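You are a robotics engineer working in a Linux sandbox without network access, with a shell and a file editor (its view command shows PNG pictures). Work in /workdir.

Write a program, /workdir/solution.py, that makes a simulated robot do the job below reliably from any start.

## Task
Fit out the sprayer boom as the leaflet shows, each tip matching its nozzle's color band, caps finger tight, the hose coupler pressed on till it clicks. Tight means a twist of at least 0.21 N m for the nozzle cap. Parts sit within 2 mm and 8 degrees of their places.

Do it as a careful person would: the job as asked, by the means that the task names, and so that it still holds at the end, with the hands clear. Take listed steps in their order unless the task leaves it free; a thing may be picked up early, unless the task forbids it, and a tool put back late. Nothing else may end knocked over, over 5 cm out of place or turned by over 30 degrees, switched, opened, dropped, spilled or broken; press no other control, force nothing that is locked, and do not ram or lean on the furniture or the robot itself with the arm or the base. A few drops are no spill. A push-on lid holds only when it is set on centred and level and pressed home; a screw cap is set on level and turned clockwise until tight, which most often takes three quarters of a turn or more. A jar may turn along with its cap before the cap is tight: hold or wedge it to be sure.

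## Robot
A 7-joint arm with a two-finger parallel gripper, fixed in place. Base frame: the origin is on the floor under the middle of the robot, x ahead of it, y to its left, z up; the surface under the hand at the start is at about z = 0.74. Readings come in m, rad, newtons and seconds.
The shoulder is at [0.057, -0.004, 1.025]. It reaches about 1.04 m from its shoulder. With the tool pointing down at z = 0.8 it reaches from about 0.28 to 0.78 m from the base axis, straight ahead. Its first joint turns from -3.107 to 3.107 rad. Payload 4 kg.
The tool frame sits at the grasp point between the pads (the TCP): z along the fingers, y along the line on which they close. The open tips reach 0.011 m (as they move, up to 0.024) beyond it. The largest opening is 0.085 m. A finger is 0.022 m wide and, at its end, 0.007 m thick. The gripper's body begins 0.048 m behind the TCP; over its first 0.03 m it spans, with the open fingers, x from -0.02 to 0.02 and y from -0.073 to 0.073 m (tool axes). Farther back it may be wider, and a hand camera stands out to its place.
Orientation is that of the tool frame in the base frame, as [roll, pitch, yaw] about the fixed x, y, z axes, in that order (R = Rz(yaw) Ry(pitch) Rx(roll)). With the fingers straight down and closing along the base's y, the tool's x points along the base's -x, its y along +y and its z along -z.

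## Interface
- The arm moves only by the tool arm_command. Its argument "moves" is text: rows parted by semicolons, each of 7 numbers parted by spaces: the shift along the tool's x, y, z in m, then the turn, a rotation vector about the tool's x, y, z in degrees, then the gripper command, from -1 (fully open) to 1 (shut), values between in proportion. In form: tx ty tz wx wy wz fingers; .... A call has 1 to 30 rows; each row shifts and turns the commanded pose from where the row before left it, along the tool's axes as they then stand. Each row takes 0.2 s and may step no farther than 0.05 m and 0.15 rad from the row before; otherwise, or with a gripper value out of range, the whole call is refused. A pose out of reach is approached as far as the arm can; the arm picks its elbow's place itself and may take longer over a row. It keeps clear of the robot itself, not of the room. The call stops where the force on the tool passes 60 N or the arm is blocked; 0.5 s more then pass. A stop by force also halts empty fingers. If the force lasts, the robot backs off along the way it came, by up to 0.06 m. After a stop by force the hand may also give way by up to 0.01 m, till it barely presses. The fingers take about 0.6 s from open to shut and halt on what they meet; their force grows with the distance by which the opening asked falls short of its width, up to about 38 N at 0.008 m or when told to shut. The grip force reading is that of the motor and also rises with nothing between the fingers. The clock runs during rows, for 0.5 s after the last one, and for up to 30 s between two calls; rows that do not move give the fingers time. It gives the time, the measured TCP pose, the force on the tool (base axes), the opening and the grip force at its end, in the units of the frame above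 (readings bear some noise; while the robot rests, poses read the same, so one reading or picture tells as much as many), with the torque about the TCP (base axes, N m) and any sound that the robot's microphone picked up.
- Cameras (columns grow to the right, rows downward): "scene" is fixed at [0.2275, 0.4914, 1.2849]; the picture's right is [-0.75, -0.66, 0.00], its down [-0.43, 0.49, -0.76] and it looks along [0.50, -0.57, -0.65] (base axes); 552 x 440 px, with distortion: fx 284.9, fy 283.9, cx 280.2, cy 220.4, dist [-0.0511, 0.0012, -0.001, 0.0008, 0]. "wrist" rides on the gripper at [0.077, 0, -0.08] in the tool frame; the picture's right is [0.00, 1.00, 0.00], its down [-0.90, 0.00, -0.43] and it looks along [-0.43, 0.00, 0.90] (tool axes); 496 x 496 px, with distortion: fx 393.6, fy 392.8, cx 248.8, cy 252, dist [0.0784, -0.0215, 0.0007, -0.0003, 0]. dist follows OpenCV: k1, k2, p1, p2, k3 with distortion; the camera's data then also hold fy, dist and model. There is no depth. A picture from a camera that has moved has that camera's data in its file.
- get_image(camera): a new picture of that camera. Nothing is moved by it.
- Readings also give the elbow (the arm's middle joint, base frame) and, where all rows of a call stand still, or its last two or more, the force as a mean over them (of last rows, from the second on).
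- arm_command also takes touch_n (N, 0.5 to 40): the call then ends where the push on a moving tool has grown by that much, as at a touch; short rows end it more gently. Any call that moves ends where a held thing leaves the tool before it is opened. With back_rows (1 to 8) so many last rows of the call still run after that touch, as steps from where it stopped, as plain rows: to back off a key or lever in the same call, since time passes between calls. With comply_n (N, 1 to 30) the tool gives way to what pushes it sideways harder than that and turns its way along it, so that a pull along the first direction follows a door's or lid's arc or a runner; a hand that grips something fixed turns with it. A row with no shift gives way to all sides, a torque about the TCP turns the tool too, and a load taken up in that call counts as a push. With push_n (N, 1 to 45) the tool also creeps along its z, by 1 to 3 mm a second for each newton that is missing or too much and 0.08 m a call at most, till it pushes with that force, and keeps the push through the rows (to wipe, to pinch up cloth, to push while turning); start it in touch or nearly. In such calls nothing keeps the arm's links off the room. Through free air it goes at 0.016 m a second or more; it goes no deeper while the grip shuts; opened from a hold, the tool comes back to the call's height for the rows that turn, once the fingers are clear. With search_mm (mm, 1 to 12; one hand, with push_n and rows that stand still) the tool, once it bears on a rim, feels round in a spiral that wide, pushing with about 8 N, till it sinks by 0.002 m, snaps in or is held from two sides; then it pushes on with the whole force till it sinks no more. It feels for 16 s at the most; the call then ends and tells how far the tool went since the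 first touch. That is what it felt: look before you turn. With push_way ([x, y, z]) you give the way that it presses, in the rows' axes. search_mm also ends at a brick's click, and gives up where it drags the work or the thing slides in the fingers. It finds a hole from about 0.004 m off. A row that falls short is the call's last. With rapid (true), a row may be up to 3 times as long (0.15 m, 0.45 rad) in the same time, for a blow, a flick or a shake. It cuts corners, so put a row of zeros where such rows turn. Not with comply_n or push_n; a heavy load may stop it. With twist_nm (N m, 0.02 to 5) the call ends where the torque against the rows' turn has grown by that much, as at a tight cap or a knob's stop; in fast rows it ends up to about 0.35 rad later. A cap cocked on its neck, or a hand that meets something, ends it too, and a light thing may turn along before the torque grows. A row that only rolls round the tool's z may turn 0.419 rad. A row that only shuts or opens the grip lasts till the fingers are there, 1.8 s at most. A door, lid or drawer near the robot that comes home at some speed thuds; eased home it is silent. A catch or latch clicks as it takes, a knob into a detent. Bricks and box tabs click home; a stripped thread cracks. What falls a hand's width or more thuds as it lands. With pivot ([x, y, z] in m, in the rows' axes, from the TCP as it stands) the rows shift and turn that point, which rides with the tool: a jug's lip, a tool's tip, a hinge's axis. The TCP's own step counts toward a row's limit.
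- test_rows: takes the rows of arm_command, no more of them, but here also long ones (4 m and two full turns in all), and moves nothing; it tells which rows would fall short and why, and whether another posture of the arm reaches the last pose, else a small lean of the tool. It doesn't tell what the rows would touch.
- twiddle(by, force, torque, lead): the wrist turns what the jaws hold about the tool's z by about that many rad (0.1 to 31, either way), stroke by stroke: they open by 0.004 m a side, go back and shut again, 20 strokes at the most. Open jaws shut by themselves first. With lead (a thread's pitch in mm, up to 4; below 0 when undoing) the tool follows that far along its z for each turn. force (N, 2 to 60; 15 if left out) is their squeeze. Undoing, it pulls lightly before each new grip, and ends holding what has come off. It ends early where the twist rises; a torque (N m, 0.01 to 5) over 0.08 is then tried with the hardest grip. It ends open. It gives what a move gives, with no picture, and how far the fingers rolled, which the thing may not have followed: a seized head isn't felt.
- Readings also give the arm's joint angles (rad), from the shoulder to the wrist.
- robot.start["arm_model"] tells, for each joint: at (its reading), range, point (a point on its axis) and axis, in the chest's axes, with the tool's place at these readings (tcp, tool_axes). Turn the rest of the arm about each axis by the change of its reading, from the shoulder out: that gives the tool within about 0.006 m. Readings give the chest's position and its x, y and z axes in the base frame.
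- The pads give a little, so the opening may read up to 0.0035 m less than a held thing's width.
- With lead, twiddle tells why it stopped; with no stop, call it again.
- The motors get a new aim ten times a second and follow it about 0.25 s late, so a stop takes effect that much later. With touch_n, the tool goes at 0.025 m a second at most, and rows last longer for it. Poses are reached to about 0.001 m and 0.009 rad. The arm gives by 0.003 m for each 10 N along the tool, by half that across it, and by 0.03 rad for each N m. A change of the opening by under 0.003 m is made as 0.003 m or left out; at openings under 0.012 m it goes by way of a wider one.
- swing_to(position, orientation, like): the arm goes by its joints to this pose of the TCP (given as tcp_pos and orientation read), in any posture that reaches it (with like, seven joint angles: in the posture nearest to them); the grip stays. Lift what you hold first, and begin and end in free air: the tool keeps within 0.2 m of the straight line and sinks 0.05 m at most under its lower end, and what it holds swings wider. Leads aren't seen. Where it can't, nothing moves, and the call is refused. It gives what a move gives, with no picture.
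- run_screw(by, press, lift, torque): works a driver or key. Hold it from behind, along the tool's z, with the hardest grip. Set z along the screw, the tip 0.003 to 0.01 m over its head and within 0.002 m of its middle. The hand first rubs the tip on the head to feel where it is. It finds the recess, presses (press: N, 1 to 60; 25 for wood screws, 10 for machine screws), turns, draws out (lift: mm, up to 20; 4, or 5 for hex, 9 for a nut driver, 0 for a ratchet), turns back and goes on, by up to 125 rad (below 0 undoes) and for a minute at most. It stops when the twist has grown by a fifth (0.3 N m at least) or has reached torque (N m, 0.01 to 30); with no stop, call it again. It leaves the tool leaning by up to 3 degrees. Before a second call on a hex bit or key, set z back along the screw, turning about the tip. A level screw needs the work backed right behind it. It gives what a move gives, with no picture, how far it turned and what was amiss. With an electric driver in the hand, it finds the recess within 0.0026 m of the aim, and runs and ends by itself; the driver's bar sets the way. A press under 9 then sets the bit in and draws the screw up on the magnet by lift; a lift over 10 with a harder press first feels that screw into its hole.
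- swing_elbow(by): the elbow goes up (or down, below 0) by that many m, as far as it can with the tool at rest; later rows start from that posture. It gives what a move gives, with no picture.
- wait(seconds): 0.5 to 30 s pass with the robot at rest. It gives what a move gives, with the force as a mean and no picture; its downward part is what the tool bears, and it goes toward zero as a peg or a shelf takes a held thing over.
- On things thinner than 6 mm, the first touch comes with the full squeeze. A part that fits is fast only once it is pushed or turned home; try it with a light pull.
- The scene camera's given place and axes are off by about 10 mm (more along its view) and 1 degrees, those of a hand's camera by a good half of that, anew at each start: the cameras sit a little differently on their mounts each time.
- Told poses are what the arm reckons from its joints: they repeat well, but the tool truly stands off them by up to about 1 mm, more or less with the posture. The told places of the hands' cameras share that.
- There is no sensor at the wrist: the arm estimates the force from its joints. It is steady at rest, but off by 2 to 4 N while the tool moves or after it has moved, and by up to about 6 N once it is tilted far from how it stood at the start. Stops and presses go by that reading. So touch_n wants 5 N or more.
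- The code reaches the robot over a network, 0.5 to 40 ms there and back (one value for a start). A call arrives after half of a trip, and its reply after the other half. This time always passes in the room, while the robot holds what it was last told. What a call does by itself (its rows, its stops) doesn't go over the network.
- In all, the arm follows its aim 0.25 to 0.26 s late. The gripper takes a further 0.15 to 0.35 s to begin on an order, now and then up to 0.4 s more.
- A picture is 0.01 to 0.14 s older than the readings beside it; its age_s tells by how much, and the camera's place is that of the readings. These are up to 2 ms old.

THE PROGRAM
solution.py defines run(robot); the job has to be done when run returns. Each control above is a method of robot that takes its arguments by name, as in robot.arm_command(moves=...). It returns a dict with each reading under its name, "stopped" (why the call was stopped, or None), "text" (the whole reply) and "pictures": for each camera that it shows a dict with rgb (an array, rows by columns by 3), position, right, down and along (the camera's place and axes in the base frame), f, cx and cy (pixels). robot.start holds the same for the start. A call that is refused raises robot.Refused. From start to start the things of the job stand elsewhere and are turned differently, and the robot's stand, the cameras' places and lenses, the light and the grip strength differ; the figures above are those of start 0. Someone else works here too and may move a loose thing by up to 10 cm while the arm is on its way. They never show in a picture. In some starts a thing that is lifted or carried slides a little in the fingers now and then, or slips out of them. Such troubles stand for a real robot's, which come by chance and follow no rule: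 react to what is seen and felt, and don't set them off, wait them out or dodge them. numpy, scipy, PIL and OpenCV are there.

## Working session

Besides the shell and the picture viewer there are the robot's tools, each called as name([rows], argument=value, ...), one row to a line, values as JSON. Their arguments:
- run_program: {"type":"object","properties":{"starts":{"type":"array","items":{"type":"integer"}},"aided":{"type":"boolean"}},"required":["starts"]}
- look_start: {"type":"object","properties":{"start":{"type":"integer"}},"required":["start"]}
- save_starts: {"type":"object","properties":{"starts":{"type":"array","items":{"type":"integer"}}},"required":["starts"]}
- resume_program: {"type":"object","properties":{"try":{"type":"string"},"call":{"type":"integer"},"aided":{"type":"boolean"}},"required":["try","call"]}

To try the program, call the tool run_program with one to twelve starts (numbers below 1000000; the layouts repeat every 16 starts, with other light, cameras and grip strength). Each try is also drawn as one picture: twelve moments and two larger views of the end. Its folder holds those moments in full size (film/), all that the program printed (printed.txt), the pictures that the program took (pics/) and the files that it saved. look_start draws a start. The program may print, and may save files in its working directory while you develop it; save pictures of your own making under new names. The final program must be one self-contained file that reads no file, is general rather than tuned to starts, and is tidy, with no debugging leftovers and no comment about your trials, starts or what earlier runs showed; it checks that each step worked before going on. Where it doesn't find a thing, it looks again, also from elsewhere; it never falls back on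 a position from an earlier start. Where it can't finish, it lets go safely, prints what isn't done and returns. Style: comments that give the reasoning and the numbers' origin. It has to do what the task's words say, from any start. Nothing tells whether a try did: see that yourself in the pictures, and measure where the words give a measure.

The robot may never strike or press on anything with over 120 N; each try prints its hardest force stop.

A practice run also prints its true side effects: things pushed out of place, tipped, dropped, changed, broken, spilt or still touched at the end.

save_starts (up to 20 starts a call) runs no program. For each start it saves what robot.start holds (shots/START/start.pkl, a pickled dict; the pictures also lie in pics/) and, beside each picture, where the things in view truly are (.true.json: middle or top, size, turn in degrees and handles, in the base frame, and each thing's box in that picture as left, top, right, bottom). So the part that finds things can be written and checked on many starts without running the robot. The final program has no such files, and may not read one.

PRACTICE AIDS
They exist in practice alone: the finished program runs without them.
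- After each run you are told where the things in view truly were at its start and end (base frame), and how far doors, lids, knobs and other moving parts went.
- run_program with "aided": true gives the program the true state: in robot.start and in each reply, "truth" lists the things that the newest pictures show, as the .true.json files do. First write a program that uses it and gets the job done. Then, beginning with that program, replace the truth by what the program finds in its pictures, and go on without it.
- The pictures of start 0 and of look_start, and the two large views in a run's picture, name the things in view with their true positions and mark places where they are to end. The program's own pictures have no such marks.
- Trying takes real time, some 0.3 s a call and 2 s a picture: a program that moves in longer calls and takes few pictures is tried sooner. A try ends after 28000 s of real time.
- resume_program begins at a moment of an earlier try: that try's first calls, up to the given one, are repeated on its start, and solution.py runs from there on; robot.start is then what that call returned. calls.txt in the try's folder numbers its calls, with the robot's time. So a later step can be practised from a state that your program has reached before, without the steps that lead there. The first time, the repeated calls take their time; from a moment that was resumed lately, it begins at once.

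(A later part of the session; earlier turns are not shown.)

```bash
cd /workdir && cat src/10_base.py src/20_arm.py src/30_view.py
```

```text
import collections
import contextlib
import functools
import itertools
import weakref

import cv2
import numpy as np
from scipy import ndimage
from scipy.optimize import least_squares
from scipy.spatial.transform import Rotation

MM = 1e-3
DEG = np.pi / 180
TURN = 2 * np.pi
UP = np.array([0.0, 0.0, 1.0])
TABLE_Z = 0.74            # as given; refined from the pictures of the boom
MAX_OPENING = 85 * MM


class Trouble(Exception):
    """A step that could not be done."""


# ---------------------------------------------------------------- geometry

def unit(v):
    return v / np.maximum(np.linalg.norm(v, axis=-1, keepdims=True), 1e-12)


def flat(v):
    return np.asarray(v, float) * [1, 1, 0]


def at_height(p, z):
    return np.array([p[0], p[1], z])


def apart(a, b):
    """Distance seen from above."""
    return np.linalg.norm(flat(a - b), axis=-1)


def direction(angle, slope=0.0):
    return np.array([np.cos(angle) * np.cos(slope), np.sin(angle) * np.cos(slope), np.sin(slope)])


def bearing(v):
    return np.arctan2(v[1], v[0])


def wrap(angle, lowest=-np.pi):
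    return (angle - lowest) % (2 * np.pi) + lowest


def ramp(value, zero, one):
    return np.clip((value - zero) / (one - zero), 0, 1)


def turn(rotvec):
    return cv2.Rodrigues(np.asarray(rotvec, float))[0]


def rotvec(matrix):
    return Rotation.from_matrix(matrix).as_rotvec()


def angle_between(a, b):
    return np.arctan2(np.linalg.norm(np.cross(a, b)), a @ b)


def swing(a, b):
    """The shortest turn (rotation vector) from direction a to direction b."""
    return unit(np.cross(a, b)) * angle_between(a, b)


def hand_axes(heading, lean=(0, 0, 0)):
    """Fingers down with the camera on the side `heading`, then turned by `lean`."""
    return turn(lean) @ turn(UP * heading) @ np.diag([1.0, -1.0, -1.0])


def pitched(heading, pitch):
    """Hand axes turned about the closing line; a positive pitch lowers the camera."""
    return hand_axes(heading, pitch * direction(heading + np.pi / 2))


def heading_and_lean(axes):
    lean = swing(-UP, axes[:, 2])
    return bearing(turn(-lean) @ axes[:, 0]), lean


def fingertip_reach(opening):
    """How far the tips stand beyond the TCP. Each finger swings on a 57.5 mm
    link, which gives the stated 11 mm when open and 24 mm when shut."""
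    return np.sqrt((57.5 * MM) ** 2 - (opening / 2 - 5.7 * MM) ** 2) - 33.1 * MM


# --------------------------------------------------------------------- arm

TOUCH = 8                 # N; the force reading wanders by up to 6 N in free air


class Arm:
    """Moves to absolute poses. Rows are steps from the commanded pose, which
    no reading tells, so it is kept here as aim_p and aim_axes."""

    # The last joint ends where the camera faces the robot, so headings are
    # counted from "camera outward" and never turned across that side.
    LOWEST_ROLL = -160 * DEG
    LEAST_STRETCH, MOST_STRETCH = 0.36, 0.975       # just inside the elbow's range

    def __init__(self, robot):
        self.robot = robot
        model = robot.start["arm_model"]
        joints = np.array(model["point"])
        self.shoulder = np.array(robot.start["chest position"]) + at_height(joints[0], joints[1, 2])
        self.upper_arm = np.linalg.norm(joints[3] - joints[1])
        self.forearm = np.linalg.norm(joints[5] - joints[3])
        self.hand = np.linalg.norm(model["tcp"] - joints[5])
        self.width = MAX_OPENING      # the opening asked
        self.clicked = False
        self._note(robot.start)
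        self.aim_here()

    def _note(self, reading):
        self.reading = reading
        self.p = np.array(reading["tcp_pos"])
        self.axes = Rotation.from_euler("xyz", reading["orientation"]).as_matrix()
        self.opening = reading["opening"]
        self.force = np.array(reading.get("mean force", reading["contact_force"]))
        self.clicked |= any(sound in (reading.get("heard") or "") for sound in ("snap", "click"))

    def aim_here(self):
        """Counts the next rows from the measured pose, as the robot does after a stop."""
        self.aim_p, self.aim_axes = self.p, self.axes

    def on_aim(self):
        """Whether the tool is where it was sent, to little over the stated 1 mm and 0.009 rad."""
        return np.linalg.norm(self.p - self.aim_p) < 1.5 * MM and np.linalg.norm(rotvec(self.axes.T @ self.aim_axes)) < 0.012

    def azimuth(self, p):
        return bearing(p - self.shoulder)

    def roll(self, p, heading):
        return wrap(heading - self.azimuth(p), self.LOWEST_ROLL)

    def stretch(self, p, axes):
        """Shoulder-to-wrist distance as a share of the straight arm's."""
        wrist = p - self.hand * axes[:, 2]
        return np.linalg.norm(wrist - self.shoulder) / (self.upper_arm + self.forearm)

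    def ease(self, p, axes):
        """How far a pose is from the arm's limits, with the elbow on top: under 0
        is too near, 1 is easy. The wrist bends by 117 degrees at most, and the
        joints beside it end at 175 degrees."""
        to_wrist = p - self.hand * axes[:, 2] - self.shoulder
        span = np.linalg.norm(to_wrist)
        side = unit(np.cross(UP, to_wrist))
        cosine = (self.forearm ** 2 + span ** 2 - self.upper_arm ** 2) / (2 * self.forearm * span)
        forearm = turn(side * np.arccos(np.clip(cosine, -1, 1))) @ to_wrist / span
        # Where the wrist is nearly straight, the elbow takes up a sideways lean.
        hinge, bend = np.cross(forearm, axes[:, 2]) + 0.3 * side, angle_between(forearm, axes[:, 2]) / DEG
        roll = max(angle_between(hinge, -axes[:, 1]), abs(self.roll(p, heading_and_lean(axes)[0]))) / DEG
        stretch = self.stretch(p, axes)
        return min(1, (self.MOST_STRETCH - stretch) / 0.04, (stretch - self.LEAST_STRETCH) / 0.04, (112 - bend) / 10,
                   (75 - angle_between(hinge, side) / DEG) / 20, (155 - roll) / 20)

    def within_reach(self, p, axes):
        """The pose, leaning outward or inward as little as the arm's length asks."""
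        about = np.cross(direction(self.azimuth(p)), UP)
        for _ in range(45):
            stretch = self.stretch(p, axes)
            if self.LEAST_STRETCH <= stretch <= self.MOST_STRETCH:
                break
            axes = turn(about * DEG * np.sign(stretch - self.LEAST_STRETCH)) @ axes
        return p, axes

    def follow(self, poses, **options):
        """Runs through the poses, in rows short enough to be taken. Returns
        whether all of them were run."""
        rows = []
        p, axes = self.aim_p, self.aim_axes
        for next_p, next_axes in poses:
            count = int(max(np.linalg.norm(next_p - p) / 0.048, np.linalg.norm(rotvec(axes.T @ next_axes)) / 0.145)) + 1
            for left in range(count, 0, -1):
                # The robot takes shifts in whole tenths of a millimetre; the next row makes up the rest.
                shift = np.round(axes.T @ (next_p - p) / left, 4)
                spin = np.round(rotvec(axes.T @ next_axes) / left / DEG, 2)
                p, axes = p + axes @ shift, axes @ turn(spin * DEG)
                numbers = [*shift, *spin, 1 - 2 * self.width / MAX_OPENING]
                rows.append((" ".join(f"{number:.4f}" for number in numbers), p, axes))
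        for first in range(0, len(rows), 30):
            batch = rows[first:first + 30]
            self._note(self.robot.arm_command(moves="; ".join(row[0] for row in batch), **options))
            _, self.aim_p, self.aim_axes = batch[-1]
            if self.reading["stopped"] or "out of reach" in self.reading["text"]:
                note("  STOP", self.reading["stopped"], self.reading["text"].split("]]")[-1].replace("\n", " ")[:150], self.p, self.force, self.reading["joint angles"])
                self.aim_here()
                return False
        return True

    def line(self, start, end, step=35 * MM, turn_step=0.12):
        """Poses along a straight line, turning the way that the wrist allows."""
        (p0, axes0), (p1, axes1) = start, end
        heading0, lean0 = heading_and_lean(axes0)
        heading1, lean1 = heading_and_lean(axes1)
        spin = (self.roll(p1, heading1) - self.roll(p0, heading0)
                + wrap(self.azimuth(p1) - self.azimuth(p0)))
        count = int(max(np.linalg.norm(p1 - p0) / step,
                        (abs(spin) + np.linalg.norm(lean1 - lean0)) / turn_step)) + 1
        return [(p0 + s * (p1 - p0), hand_axes(heading0 + s * spin, lean0 + s * (lean1 - lean0)))
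                for s in np.arange(1, count + 1) / count]

    def move(self, p, axes=None, step=35 * MM, **options):
        end = (p, self.aim_axes if axes is None else axes)
        poses = self.line((self.aim_p, self.aim_axes), end, step)
        # The extra row lets the arm come to rest before a picture is taken.
        return self.follow(poses + [end], **options)

    def feel_to(self, p, axes=None):
        """Moves gently, ending at a touch. Returns whether the way was free."""
        return self.move(p, axes, step=5 * MM, touch_n=TOUCH)

    def settle(self, p, axes, point, tolerance=0.5 * MM):
        """Comes down to a pose so that a point of the tool stands at its place.
        Friction in the joints swallows small corrections and scatters each
        landing by 0.25 mm, so it lands anew, corrected by half the error, till
        one is near enough. Returns whether the way was free."""
        aim = p
        for count in range(12):
            lift = 0 if count else 4 * MM
            way = [(aim + height * UP, axes) for height in (4 * MM, 4 * MM, (4 * MM + lift) / 2, lift, lift)]
            if not self.follow(self.line((self.aim_p, self.aim_axes), way[0], 5 * MM) + way[1:], touch_n=TOUCH):
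                return False
            error = p + lift * UP + axes @ point - self.p - self.axes @ point
            if count and np.linalg.norm(error * [1, 1, 0.7]) < tolerance + count * 0.03 * MM:
                break
            aim = aim + error * (0.5 if count else 1)
        note("   settle", count, error / MM)
        return True

    def set_opening(self, width):
        self.width = np.clip(width, 0, MAX_OPENING)
        self.follow([(self.aim_p, self.aim_axes)] * 2)

    def holds(self):
        """Empty jaws go on to the opening asked, which reads true to 0.5 mm, and rest there."""
        return self.opening > self.width + 0.6 * MM and self.reading["finger_force"] > 2

    def bear(self, force):
        """Steps toward pressing straight down with a force. The arm gives by at
        least 0.15 mm for each newton, so the step never goes too far."""
        self.move(self.aim_p + (self.force - force * UP) * 0.15 * MM)

    def elbow_up(self, p, heading):
        """Swings to a plumb pose in the posture with the elbow on top."""
        like = [self.azimuth(p), 0.3, 0.0, 1.5, 0.0, 1.3, self.roll(p, heading)]
        axes = hand_axes(heading)
        self._note(self.robot.swing_to(
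            position=p.tolist(), orientation=Rotation.from_matrix(axes).as_euler("xyz").tolist(),
            like=[float(q) for q in like]))
        self.aim_here()


# ---------------------------------------------------------------- pictures

class Mount:
    """Place and axes (right, down, along) of a camera on what carries it."""

    def __init__(self, place, axes):
        self.place, self.axes = np.array(place, float), np.array(axes, float)
        self.gains = np.full(3, 1 / 255)

    @classmethod
    def told(cls, picture, p=np.zeros(3), axes=np.eye(3)):
        camera = np.stack([picture["right"], picture["down"], picture["along"]], axis=1)
        return cls(axes.T @ (picture["position"] - p), turn(rotvec(axes.T @ camera)))


class View:
    """A picture with its camera. For the hand's camera p, axes and opening
    are those of the tool when it was taken."""

    def __init__(self, picture, mount, p=np.zeros(3), axes=np.eye(3), opening=None):
        self.rgb = np.asarray(picture["rgb"], np.float32)
        self.focal = np.array([picture["f"], picture.get("fy", picture["f"])])
        self.middle = np.array([picture["cx"], picture["cy"]])
        self.dist = np.array(picture.get("dist", np.zeros(5)), float)
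        self.mount, self.p, self.axes, self.opening = mount, p, axes, opening
        self.likenesses = {}

    @property
    def eye(self):
        return self.p + self.axes @ self.mount.place

    def project(self, points):
        q = (points - self.eye) @ (self.axes @ self.mount.axes)
        depth = np.maximum(q[..., 2], 1e-6)
        x, y = q[..., 0] / depth, q[..., 1] / depth
        k1, k2, p1, p2, k3 = self.dist
        # Beyond the picture's corners the lens polynomial would fold back.
        x, y = np.clip(x, -2, 2), np.clip(y, -2, 2)
        r2 = np.minimum(x * x + y * y, 2.5)
        gain = 1 + r2 * (k1 + r2 * (k2 + r2 * k3))
        bent = np.stack([x * gain + 2 * p1 * x * y + p2 * (r2 + 2 * x * x),
                         y * gain + 2 * p2 * x * y + p1 * (r2 + 2 * y * y)], axis=-1)
        return bent * self.focal + self.middle

    def camera_rays(self, pixels):
        bent = ((pixels - self.middle) / self.focal).reshape(-1, 1, 2)
        xy = cv2.undistortPoints(bent, np.eye(3), self.dist)[:, 0]
        return unit(np.c_[xy, np.ones(len(xy))])

    def sample(self, pixels, image=None, how=cv2.INTER_LINEAR):
        image = self.rgb if image is None else image
        row = pixels.astype(np.float32).reshape(1, -1, 2)
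        # OpenCV takes rows of at most 32767 points.
        values = [cv2.remap(image, row[:, k:k + 30000], None, how, borderMode=cv2.BORDER_REPLICATE)[0]
                  for k in range(0, row.shape[1], 30000)]
        return np.concatenate(values or [[]]).reshape(pixels.shape[:-1] + image.shape[2:])

    def likeness(self, paint):
        """For each pixel, from 0 to 1, how much it looks like a paint. Ratios of
        channels hardly change in shadow; each ramp runs from beyond the value
        of the wood and the other paints to just short of the paint's own."""
        if paint not in self.likenesses:
            r, g, b = np.moveaxis(cv2.GaussianBlur(self.rgb, (0, 0), 0.7) * self.mount.gains + 0.01, -1, 0)
            grey = (r + g + b) / 3
            plain = ramp(np.minimum(np.minimum(r, g), b) / np.maximum(np.maximum(r, g), b), 0.7, 0.88)
            # Gloss adds white, which leaves the hue: 0 for red, 0.15 for the washers, 0.55 for wood.
            hue = (g - b) / np.maximum(r - b, 0.01)
            reddish = ramp((g + 0.02) / r, 0.85, 0.7)
            self.likenesses[paint] = {
                "red": lambda: reddish * ramp(hue, 0.3, 0.1),
                "orange": lambda: reddish * ramp(hue, 0.45, 0.25) * ramp(g / r, 0.28, 0.37),
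                "yellow": lambda: ramp(b / np.minimum(r, g), 0.65, 0.35),
                "brass": lambda: ramp(b / np.minimum(r, g), 0.7, 0.4),
                "blue": lambda: ramp(r / b, 1.0, 0.5) * ramp(g / b, 1.1, 0.9),
                "green": lambda: ramp(np.maximum(r, b) / g, 1.0, 0.7),
                "black": lambda: ramp(np.log(grey), np.log(0.6), np.log(0.04)) * 2,
                "white": lambda: plain * ramp(grey, 0.1, 0.6),
                "grey": lambda: plain * ramp(grey, 0.05, 0.15),
            }[paint]().astype(np.float32)
        return self.likenesses[paint]

    def in_frame(self, pixels, border=4):
        size = np.array(self.rgb.shape[1::-1])
        return np.all((pixels >= border) & (pixels < size - border), axis=-1)

    def behind_fingers(self, points):
        """Whether a finger (pad, backing or knuckle, as boxes) hides the points."""
        hidden = np.zeros(points.shape[:-1], bool)
        if self.opening is None:
            return hidden
        sight = (points - self.p) @ self.axes - self.mount.place + 1e-9
        corner = np.array([0, self.opening / 2, fingertip_reach(self.opening)])
        for box, side in itertools.product(FINGER_BOXES, ([1, 1, 1], [1, -1, 1])):
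            a, b = (((corner + end) * side - self.mount.place) / sight for end in box)
            enter, leave = np.minimum(a, b).max(axis=-1), np.maximum(a, b).min(axis=-1)
            hidden |= (enter < leave) & (enter < 1) & (leave > 0)
        return hidden

    def far_points(self):
        """A point 1 m away for every fourth pixel."""
        pixels = np.mgrid[0:self.rgb.shape[1]:4, 0:self.rgb.shape[0]:4].T
        rays = self.camera_rays(pixels.reshape(-1, 2)) @ (self.axes @ self.mount.axes).T
        return self.eye + rays.reshape(*pixels.shape[:2], 3)

    def finger_mask(self):
        return self.behind_fingers(self.far_points).astype(np.float32)

    def shows(self, pixels, mask=None):
        """Whether pixels lie in the picture and outside a mask over far_points."""
        return self.in_frame(pixels) & (self.sample(pixels / 4, self.finger_mask if mask is None else mask) < 0.3)

    def sees(self, points):
        return self.in_frame(self.project(points)) & ~self.behind_fingers(points)


# Opposite corners in tool axes from the middle of a pad's tip edge, measured
# in the hand's pictures, with 0.5 mm to spare for blur.
FINGER_BOXES = np.array([[[-11.5, -0.5, -40], [11.5, 7.2, 0.3]],
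                         [[-12, 6, -40], [12, 14, -7]],
                         [[-16, 0, -70], [16, 45, -33]]]) * MM


def table_grid(centre, half, step, z, heading=0.0):
    """A level grid of points; its columns run along `heading`."""
    u = np.arange(-half[0], half[0] + step / 2, step)
    v = np.arange(-half[1], half[1] + step / 2, step)
    return (at_height(centre, z) + u[None, :, None] * direction(heading)
            + v[:, None, None] * direction(heading + np.pi / 2))


def spot_plate(views, around, span, step, headings):
    """The boom's green plate within `span` of a place: how much greener it is
    than its surroundings (0 to 1), its middle and its heading."""
    grid = table_grid(around, [span + 0.28] * 2, step, TABLE_Z + PLATE_HEIGHT)
    total, count = np.zeros(grid.shape[:2], np.float32), np.full(grid.shape[:2], 0.01, np.float32)
    for view in views:
        r, g, b = np.moveaxis(np.log(cv2.GaussianBlur(view.rgb, (0, 0), 0.7) + 12), -1, 0)
        seen = view.sees(grid)
        total += seen * view.sample(view.project(grid), ramp(np.minimum(g - r + 0.05, g - b), 0, 0.12))
        count += seen
    offsets = table_grid(np.zeros(3), [int(0.28 / step) * step] * 2, step, 0)
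    best = (0.0, around, 0.0)
    for heading in headings:
        outside = np.maximum(abs(offsets @ direction(heading)) - PLATE_HALF[0],
                             abs(offsets @ direction(heading + np.pi / 2)) - PLATE_HALF[1])
        plate, rim = outside < 0, (outside >= 0) & (outside < 0.035)
        score = cv2.filter2D(total / count, -1, plate / plate.sum() - rim / rim.sum()) * (apart(grid, around) < span)
        cell = np.unravel_index(score.argmax(), score.shape)
        if score[cell] > best[0]:
            best = (score[cell], grid[cell], heading)
    return best
```

```bash
cd /workdir && cat src/35_solids.py src/37_fit.py src/40_calib.py src/65_scout.py
```

```text
# ------------------------------------------------------------------ shapes

class Shape:
    """A solid of revolution. Its section runs as (radius, height, paint of the
    next face) in mm from the foot outward, up and back in."""

    def __init__(self, name, section):
        self.name = name
        self.section = np.array([corner[:2] for corner in section], float) * MM
        self.paints = np.array([corner[2] for corner in section[:-1]] + [""])
        self.radius, self.height = self.section.max(axis=0)


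def tip_shape(colour):
    return Shape(f"{colour} tip", [
        (0, 0, colour), (8.8, 0, colour), (8.8, 2.3, colour), (6, 2.3, colour), (6, 13, colour),
        (4.3, 16.2, colour), (2.15, 16.2, "steel"), (0, 16.2)])


def nozzle_shape(colour):
    return Shape(f"{colour} nozzle", [
        (0, -37.1, colour), (12.65, -37.1, colour), (12.65, -23.45, colour), (12.1, -23.45, "black"),
        (12.1, 0, "black"), (10.3, 0, "black"), (9.5, -1, "black"), (9.5, -8, "black"), (7, -8, "black"),
        (7, -36, "black"), (0, -36)])


# All sections were measured in close pictures taken from many sides.
COLOURS = ("red", "yellow", "blue")
TIPS = {colour: tip_shape(colour) for colour in COLOURS}
# Between the fingers, lit only from the wood, blue looks black.
SHADED = {TIPS["blue"]: tip_shape("black")}
NOZZLES = {colour: nozzle_shape(colour) for colour in COLOURS}
STRAINER = Shape("strainer", [
    (0, 0, "steel"), (4.3, 0, "steel"), (5.2, 1.5, "steel"), (5.2, 30, "white"), (8.65, 30, "white"),
    (8.65, 32, "white"), (3.4, 32, "black"), (0, 32)])
WASHER = Shape("washer", [
    (3.8, 0, "orange"), (8.6, 0, "orange"), (8.6, 3.8, "orange"), (3.8, 3.8, "orange"), (3.8, 0)])
CAP = Shape("cap", [(0, 0, "black"), (16.8, 0, "black"), (16.8, 16, "black"), (0, 16)])
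# Its holes are black on black and show too faintly to place it by, but they tell which way up it is.
HOLLOW_CAP = Shape("cap", [
    (13, 0, "white"), (16.8, 0, "white"), (16.8, 16, "white"), (6.4, 16, "steel"), (6.4, 13, "steel"),
    (13, 13, "steel"), (13, 0)])
COUPLER = Shape("coupler", [
    (0, 20, "green"), (8.5, 20, "green"), (8.5, 2, "green"), (10.5, 0, "green"), (15.7, 0, "green"),
    (15.7, 27, "green"), (10.6, 32.8, "green"), (5.7, 32.8, "brass"), (5.7, 49.8, "brass"), (0, 49.8)])
INLET = Shape("inlet", [
    (0, -8.5, "black"), (7.9, -8.5, "black"), (7.9, -6.5, "brass"), (7.9, -3.6, "brass"), (6.2, 0, "brass"),
    (4.4, 0, "black"), (0, 0)])


class Body:
    """A shape at a place: p is the section's origin, the last of axes its axis."""

    def __init__(self, shape, p, axis=UP):
        self.shape, self.p = shape, np.array(p, float)
        self.axes = turn(angle_between(UP, axis) * direction(bearing(axis) + np.pi / 2))

    @property
    def axis(self):
        return self.axes[:, 2]

    def at(self, height):
        return self.p + height * self.axis

    @property
    def middle(self):
        return self.at(self.shape.height / 2)

    @property
    def lying(self):
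        return abs(self.axis[2]) < np.cos(10 * DEG)

    @property
    def bottom(self):
        return self.p[2] + (self.shape.section @ [-np.hypot(*self.axis[:2]), self.axis[2]]).min()

    def carried(self, p=np.zeros(3), axes=np.eye(3)):
        """A copy, taken from the axes of a tool at this pose to the base frame."""
        return Body(self.shape, p + axes @ self.p, axes @ self.axis)

    def hit(self, eye, points):
        """Where lines of sight first meet the body, as a share of the way to
        the points (infinite for a miss), and the paint there."""
        origin, rays = (eye - self.p) @ self.axes, (points - eye) @ self.axes + 1e-9
        (r, z), (dr, dz) = self.shape.section[:-1].T, np.diff(self.shape.section, axis=0).T
        # A share s along a face's section is met at t0 + s * dt; the radii
        # of ray and face agree at the roots of a quadratic in s.
        t0, dt = (z - origin[2]) / rays[:, 2:], dz / rays[:, 2:]
        x, y = origin[0] + t0 * rays[:, :1], origin[1] + t0 * rays[:, 1:2]
        dx, dy = dt * rays[:, :1], dt * rays[:, 1:2]
        a, b, c = dx * dx + dy * dy - dr * dr, x * dx + y * dy - r * dr, x * x + y * y - r * r
        with np.errstate(invalid="ignore", divide="ignore"):
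            s = (np.multiply.outer([-1, 1], np.sqrt(b * b - a * c)) - b) / a
        t = np.where((s >= 0) & (s <= 1), t0 + s * dt, np.inf).min(axis=0)
        first = t.min(axis=1)
        return first, self.shape.paints[np.where(np.isfinite(first), t.argmin(axis=1), -1)]

    def hides(self, eye, points):
        return (1 - self.hit(eye, points)[0]) * np.linalg.norm(points - eye, axis=1) > 0.7 * MM

    def outline(self, eye, others=()):
        """The visible borders of its paints in body axes: points, tangents and
        the paint that ends there."""
        origin = (eye - self.p) @ self.axes
        section = self.shape.section
        points, tangents = [], []
        for r, z in np.unique(section[section[:, 0] > 0], axis=0):
            angles = np.linspace(0, 2 * np.pi, int(r / MM * 4), endpoint=False)
            ring = np.c_[np.cos(angles), np.sin(angles), 0 * angles]
            points.append(r * ring + z * UP)
            tangents.append(np.cross(UP, ring))
        for (r, z), (dr, dz) in zip(section, np.diff(section, axis=0)):
            # Sight grazes a cone where it is tangent to the cone's circle at the eye's height.
            cosine = (r + (origin[2] - z) * dr / dz) / np.hypot(*origin[:2]) if dz > 0 else 1
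            for side in (-1, 1) if abs(cosine) < 1 else ():
                out = direction(bearing(origin) + side * np.arccos(cosine))
                count = int(dz / (1.5 * MM)) + 1
                s = (np.arange(count)[:, None] + 0.5) / count
                points.append((r + s * dr) * out + (z + s * dz) * UP)
                tangents.append(np.tile(unit(dr * out + dz * UP), (count, 1)))
        points, tangents = np.concatenate(points), np.concatenate(tangents)
        world = self.p + points @ self.axes.T
        aside = 0.15 * MM * unit(np.cross(tangents @ self.axes.T, world - eye))
        inner, outer = (self.hit(eye, world + side * aside)[1] for side in (-1, 1))
        seen = inner != outer
        for body in (self, *others):
            seen &= ~body.hides(eye, world)
        # Between two paints the more telling one is watched.
        rank = {"": 0, "steel": 1, "white": 2, "black": 3}
        flip = np.array([rank.get(a, 4) < rank.get(b, 4) for a, b in zip(inner, outer)])
        tangents[flip] *= -1
        return points[seen], tangents[seen], np.where(flip, outer, inner)[seen]


# ----------------------------------------------------------------- fitting

FAINTEST_EDGE = 8         # grey levels a pixel; the grain makes up to about 6


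def find_edges(view, points, tangents, reach, paints=None):
    """Searches `reach` pixels to both sides of modelled edge points for the
    real edge. Returns its pixels, the normals and its contrast. Where a point
    has a paint, the likeness to it has to fall along the normal; white and
    steel may be lighter or darker than what lies behind them."""
    pixels = view.project(points)
    along = unit(view.project(points + 0.1 * MM * tangents) - pixels)
    normals = np.stack([along[:, 1], -along[:, 0]], axis=1)
    steps = np.arange(-reach - 2, reach + 2.1, 0.25)
    lines = pixels[:, None] + steps[:, None] * normals[:, None]
    colours = view.sample(lines, how=cv2.INTER_CUBIC)
    steps = steps[8:-8]
    slope = np.linalg.norm(colours[:, 10:-6] - colours[:, 6:-10], axis=2)
    contrast = slope.copy()
    for paint in set(() if paints is None else paints) - {"white", "steel"}:
        like = view.sample(lines[paints == paint], view.likeness(paint))
        contrast[paints == paint] *= np.clip((like[:, :-16] - like[:, 16:]) / 0.3, 0, 1)
    contrast[:, 1:-1] *= (slope[:, 1:-1] >= slope[:, :-2]) & (slope[:, 1:-1] > slope[:, 2:])
    best = 1 + (np.sqrt(contrast) * np.exp(-0.5 * (steps / reach) ** 2))[:, 1:-1].argmax(axis=1)
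    rows = np.arange(len(best))
    before, peak, after = (slope[rows, best + k] for k in (-1, 0, 1))
    between = np.clip(0.5 * (before - after) / np.minimum(before - 2 * peak + after, -1e-6), -1, 1)
    return pixels + (steps[best] + 0.25 * between)[:, None] * normals, normals, contrast[rows, best]


def fit(bodies, views, spread, frame=np.eye(3), others=(), reaches=(4, 2.5, 1.5), mount=None):
    """Moves bodies till their outlines lie on the pictures' edges. `spread`
    tells how far they may be off: mm along, then degrees about the axes of
    `frame`. With `mount`, the hand's camera is corrected too, by these bodies
    and the pads. Returns the share of outline points that found an edge."""
    spread = np.array(spread) * np.repeat([MM, DEG], 3)
    movers = [(body, body.p, body.axes, body.middle - body.p) for body in bodies]
    scales = np.array([spread] * len(bodies) + [np.repeat([6 * MM, 0.6 * DEG], 3)] * bool(mount))
    told = mount and (mount.place, mount.axes)

    def gaps(change, edges):
        steps = scales.copy()
        steps[scales > 0] *= change
        for (body, p, axes, half), step in zip(movers, steps):
            tilt = turn(frame @ step[3:])
            body.p, body.axes = p + frame @ step[:3] + half - tilt @ half, tilt @ axes
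        if mount:
            mount.place, mount.axes = told[0] + steps[-1, :3], turn(steps[-1, 3:]) @ told[1]
        return np.concatenate([
            np.where(contrast > FAINTEST_EDGE, ((view.project(body.p + points @ body.axes.T) - pixels) * normals).sum(axis=1), 9)
            for view, body, points, pixels, normals, contrast in edges])

    def misfit(change, edges, reach):
        # Wrong edges count little (Cauchy's loss); the spread acts as a spring.
        gap = gaps(change, edges) / (reach / 3)
        return np.concatenate([np.sign(gap) * np.sqrt(np.log1p(gap * gap)), change])

    change = np.zeros((scales > 0).sum())
    for reach in reaches:
        edges = []
        for view in views:
            outlines = [(view, *pad_outline(view.opening), None)] if mount else []
            for body in bodies:
                outline = body.outline(view.eye, others)
                seen = view.sees(body.p + outline[0] @ body.axes.T)
                outlines += [(body, *(values[seen] for values in outline))] * int(seen.any())
            for body, points, tangents, paints in outlines:
                found = find_edges(view, body.p + points @ body.axes.T, tangents @ body.axes.T, reach, paints)
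                edges.append((view, body, points, *found))
        if not edges:
            return 0.0
        change = least_squares(misfit, change, args=(edges, reach), x_scale="jac", ftol=1e-4, max_nfev=20).x
    return (abs(gaps(change, edges)) < 1).mean()


def seek(body, views, span, step=1.2 * MM, heights=(0,), frame=np.eye(3), others=()):
    """Shifts a body, up to `span` along the first two axes of `frame` and by one
    of `heights` along the third, to where its paints end best along its
    outline. Returns that score, from 0 to 1."""
    rows = [np.arange(-int(half / step), int(half / step) + 1) * step for half in np.broadcast_to(span, 2)]
    shifts = np.array(list(itertools.product(*rows, heights))) @ frame.T
    # Ten imagined misses keep a place where little is seen from winning.
    score, count = np.zeros(len(shifts)), np.full(len(shifts), 10.0)
    for view in views:
        points, tangents, paints = (values[::2] for values in body.outline(view.eye, others))
        points = body.p + points @ body.axes.T
        aside = step * unit(np.cross(tangents @ body.axes.T, points - view.eye))
        outward = view.project(points + aside) - view.project(points)
        pixels = view.project(points + shifts[:, None])
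        seen = view.shows(pixels)
        for paint in set(paints):
            inner, outer = ((pixels + side * outward)[:, paints == paint] for side in (-1, 1))
            if paint in ("white", "steel"):
                fall = abs(np.log((view.sample(inner) + 10) / (view.sample(outer) + 10))).max(axis=2)
            else:
                fall = view.sample(inner, view.likeness(paint)) - view.sample(outer, view.likeness(paint))
            score += (np.tanh(2.5 * np.maximum(fall, 0)) * seen[:, paints == paint]).sum(axis=1)
        count += seen.sum(axis=1)
    if score.any():
        body.p = body.p + shifts[(score / count).argmax()]
    return (score / count).max()


def painted(body, views, others=()):
    """How well, from 0 to 1, the views show the body's paints inside its outline."""
    likes = {}
    for view in views:
        across = turn(swing(UP, unit(body.p - view.eye)))
        centre = body.at(body.shape.section[:, 1].min() / 2 + body.shape.height / 2)
        points = centre + table_grid(np.zeros(3), (30 * MM, 30 * MM), 1.5 * MM, 0).reshape(-1, 3) @ across.T
        share, paints = body.hit(view.eye, points)
        if body.shape is STRAINER and body.lying:
            # On edge its collar takes the colour of the wood, while the mesh shows plain grey.
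            paints = np.where(paints == "steel", "grey", "")
        met = paints != ""
        points, paints = view.eye + share[met, None] * (points[met] - view.eye), paints[met]
        seen = view.sees(points)
        for other in others:
            seen &= ~other.hides(view.eye, points)
        for paint in set(paints[seen]) - {"steel"}:
            likes.setdefault(paint, []).extend(view.sample(view.project(points[seen & (paints == paint)]), view.likeness(paint)) > 0.3)
    # Blur and gloss take up to a quarter of a face; tiny faces tell nothing.
    least = max(0.15 * sum(len(like) for like in likes.values()), 25)
    return min([ramp(np.mean(like), 0, 0.75) for like in likes.values() if len(like) > least], default=0.0)


# ------------------------------------------------------------- calibration

# Straight edges of a pad (22 x 6.5 x 37.5 mm, corners rounded by 5 mm) that
# the hand's camera sees, from the middle of the pad's tip edge.
PAD_EDGES = np.array([[[-11, 0, -7], [-11, 0, -18]], [[-11, 0, -19], [-11, 0, -30]],
                      [[-6, 0, 0], [6, 0, 0]], [[10.15, 1, -2.2], [10.15, 5.5, -2.2]],
                      [[11, 6.5, -5], [11, 6.5, -10]], [[11, 2, -37.5], [11, 5, -37.5]]]) * MM


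def pad_outline(opening):
    """Points and tangents of both pads' edges in tool axes."""
    edges = PAD_EDGES + [0, opening / 2, fingertip_reach(opening)]
    edges = np.concatenate([edges, edges * [1, -1, 1]])
    points = np.linspace(edges[:, 0], edges[:, 1], 8, axis=1).reshape(-1, 3)
    return points, np.repeat(unit(edges[:, 1] - edges[:, 0]), 8, axis=0)


def seek_pads(mount, views):
    """Tries camera places within 20 mm of the told one for where the pads' edges show."""
    across, along = np.arange(-20, 20.1, 0.8), np.arange(-21, 21.1, 3)
    shifts = np.array(list(itertools.product(across, across, along))) * MM @ mount.axes.T
    score = np.zeros(len(shifts))
    for view in views:
        points, tangents = (values @ view.axes.T for values in pad_outline(view.opening))
        points += view.p
        way = unit(view.project(points + 0.1 * MM * tangents) - view.project(points))
        grey = cv2.GaussianBlur(np.log(view.rgb.mean(axis=2) + 10), (0, 0), 2.0)
        gradient = np.dstack(np.gradient(grey))
        for point, (right, down) in zip(points, way):
            score += np.sqrt(abs(view.sample(view.project(point - shifts @ view.axes.T), gradient) @ [-right, down]))
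    mount.place = mount.place + shifts[score.argmax()]


# ----------------------------------------------------------------- looking

WOOD = np.array([0.72, 0.62, 0.485])      # the table's colour, by which the pictures are balanced


class Scout:
    """Moves the hand about the bench and finds things with its camera."""

    def __init__(self, robot):
        self.robot, self.arm = robot, Arm(robot)
        self.mount = Mount.told(robot.start["pictures"]["wrist"], self.arm.p, self.arm.axes)
        self.bench = None
        self.grip = None      # set while a part is held
        # A second look comes from elsewhere, past any glare or thing in the way.
        self.veers = itertools.cycle(np.array([0, 30, -30]) * DEG)
        self.pitches = itertools.cycle(np.array([0, -12]) * DEG)

    def snap(self):
        reading = self.robot.get_image(camera="wrist")
        keep(self, reading)
        return View(reading["pictures"]["wrist"], self.mount, self.arm.p, self.arm.axes, self.arm.opening)

    def travel(self, p, axes):
        """Goes up, across at the lowest height that is clear, and down. Loose
        parts may stand anywhere, so all the table counts as a strainer high."""
        arm, bench = self.arm, self.bench
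        blocks = np.vstack([bench.blocks(), block(bench.middle, bench.table + STRAINER.height, radius=2)])
        points = hand_points(max(arm.width, round(arm.opening, 3)))
        if self.grip:
            part = self.grip.part
            points = np.vstack([points, [part.at(height) + part.axes @ direction(angle) * radius
                                         for radius, height in part.shape.section for angle in range(6)]])
        for height in np.arange(max(arm.aim_p[2], p[2]), 1.3, 0.015):
            corners = [(arm.aim_p, arm.aim_axes), (at_height(arm.aim_p, height), arm.aim_axes),
                       (at_height(p, height), axes), (p, axes)]
            legs = [[arm.within_reach(*pose) for pose in arm.line(a, b) + [b]] for a, b in zip(corners, corners[1:])]
            if all(bench.clearance(q + points @ turned.T, blocks) > 15 * MM for q, turned in legs[1]):
                if not arm.follow(sum(legs, [])):
                    raise Trouble(f"a move ended early ({arm.reading['stopped']})")
                if not arm.on_aim():
                    arm.aim_here()
                return
        raise Trouble("there is no clear way")

    def look(self, target, distance, heading, pitch):
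        """A picture of a place, from the nearest pose to the wished one that is
        easy and clear; None if there is no such pose."""
        arm = self.arm
        blocks, points = self.bench.blocks(), hand_points(arm.width)
        outward = turn(2 * DEG * np.cross(direction(arm.azimuth(target)), UP))
        changes = itertools.product((0, 20, -20, 45, -45, 90, -90), (0, -10, 10, -20, 20), (0, 0.03, 0.07))
        for veer, nod, back in sorted(changes, key=lambda change: np.abs(change) @ [1 / 30, 1 / 10, 1 / 0.03]):
            axes = pitched(heading + veer * DEG, pitch + nod * DEG)
            sight = self.mount.place + (distance + back) * self.mount.axes[:, 2]
            for _ in range(20):
                if arm.stretch(target - axes @ sight, axes) > 0.95:
                    axes = outward @ axes
            p = target - axes @ sight
            if arm.ease(p, axes) > 0.3 and self.bench.clearance(p + points @ axes.T, blocks) > 18 * MM:
                self.travel(p, axes)
                return self.snap()
        return None

    def tour(self, sights, distance, pitch, opening=70 * MM):
        """Pictures of several (target, heading) pairs."""
        self.arm.width = opening
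        return list(filter(None, (self.look(target, distance, heading, pitch) for target, heading in sights)))

    def look_round(self, target, distance, pitch):
        azimuth = self.arm.azimuth(target) + next(self.veers)
        return self.tour([(target, azimuth + side * 110 * DEG) for side in (-1, 0, 1)], distance, pitch)

    def face_boom(self):
        """Finds the boom's plate in the scene picture and swings the arm toward it."""
        arm = self.arm
        arm.move(at_height(arm.p, 1.1))
        for aside in (0, 0.7, -0.7, 0):       # the arm itself may hide the plate
            picture = self.robot.get_image(camera="scene")["pictures"]["scene"]
            view = View(picture, Mount.told(picture))
            score, middle, heading = spot_plate([view], arm.shoulder, 0.95, 5 * MM, np.arange(0, 180, 3) * DEG)
            azimuth = arm.azimuth(middle) if score > GREEN_PLATE else aside
            arm.elbow_up(at_height(arm.shoulder + 0.4 * direction(azimuth), 1.08), azimuth)
            if score > GREEN_PLATE:
                return middle, heading
        raise Trouble("the boom is not to be seen")

    def measure_boom(self, veer):
        """Looks over the bench, then closely at the boom, with the hand turned
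        by `veer`. Returns the pictures if they showed the boom and the pads,
        by which the hand's camera is corrected."""
        middle, heading = self.face_boom()
        self.bench = bench = Bench(middle, heading, self.arm.shoulder)
        ahead = bearing(bench.outward) + veer
        far = self.tour([(bench.at(along, 0.03), ahead) for along in np.linspace(-0.35, 0.35, 6)], 0.32, -25 * DEG)
        near = self.tour([(bench.at(along, -0.17), ahead - 2 * along) for along in np.linspace(0.36, -0.36, 7)], 0.3, 0)
        if not near:
            return []
        # Most of what the pictures show above the fingers is wood.
        self.mount.gains = WOOD / np.median([view.rgb[:300:4, ::4] for view in far + near], axis=(0, 1, 2))
        _, middle, heading = spot_plate(far + near, middle, 0.08, 2.5 * MM, heading + np.arange(-8, 8.1, 0.5) * DEG)
        self.bench = bench = Bench(middle, heading, self.arm.shoulder)
        bench.find_leaflet(far + near)
        rounds = ((-110, (-0.9, 0, 0.9)), (0, (0.75, -0.75)), (110, (-0.9, 0, 0.9)))
        close = self.tour([(bench.at(along * NOZZLE_SPACING, 0, RIM_HEIGHT - 0.02), ahead + side * DEG)
                           for side, alongs in rounds for along in alongs], 0.2, 10 * DEG, opening=50 * MM)
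        pad_views = near[1::2] + close[::3]
        seek_pads(self.mount, pad_views)
        pads = fit([], pad_views, [0] * 6, reaches=(5, 3, 2, 1.5), mount=self.mount)
        note("pads", pads)
        if pads < GOOD_FIT or not bench.find_boom(close):
            return []
        bench.find_leaflet(far + near)
        return far + near + close

    def survey(self):
        """Finds the boom, the leaflet, the rack and the parts."""
        told = self.mount
        for veer in (0, 20, -20):
            self.mount = Mount(told.place, told.axes)
            views = self.measure_boom(veer * DEG)
            if views:
                for shape, count in STOCK.items():
                    self.bench.find(shape, count, views, self.bench.grid(), [90, 0] if shape is COUPLER else [90])
                stash("survey", self)
                return
        raise Trouble("the nozzles are not to be seen")

    def search(self, shape, place):
        """Looks for one more part of a shape: round a place (a part is moved by
        up to 0.1 m), farther round it (a part may roll), then all over the bench."""
        bench = self.bench
        place = at_height(place, bench.table)
        azimuth, ahead = self.arm.azimuth(place), bearing(bench.outward)
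        ring = [(place + 0.14 * direction(azimuth + k * 60 * DEG), azimuth) for k in range(6)]
        rows = [(bench.at(side * along, behind), ahead + side * 50 * DEG)
                for side, behind in ((1, 0.05), (-1, -0.12), (1, -0.26)) for along in np.linspace(-0.45, 0.45, 7)]
        pitch = next(self.pitches)
        views = self.look_round(place, 0.27, pitch)
        for sights, span in (([], 0.16), (ring, 0.3), (rows, None)):
            views += self.tour(sights, 0.27, pitch)
            grid = table_grid(place, (span, span), 3 * MM, bench.table) if span else bench.grid()
            if self.spot(shape, views, grid, leaning=bool(sights)):
                # Close pictures tell a part from a look-alike, and show where it has come to rest.
                middle = bench.loose.pop().middle
                close = self.look_round(middle, 0.2, 0)
                if self.spot(shape, close, table_grid(middle, (0.05, 0.05), 3 * MM, bench.table), leaning=True):
                    stash("found", self, bench.loose[-1])
                    return
                views += close

    def spot(self, shape, views, grid, leaning):
        """Finds one more part as it rests on a flat top, or else `leaning` on something."""
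        bench, count = self.bench, len(self.bench.parts(shape)) + 1
        return (bench.find(shape, count, views, grid, [90, -90, LYING_SLOPE[shape]])
                or leaning and bench.find(shape, count, views, grid, range(-70, 71, 20), most_spots=3))
```

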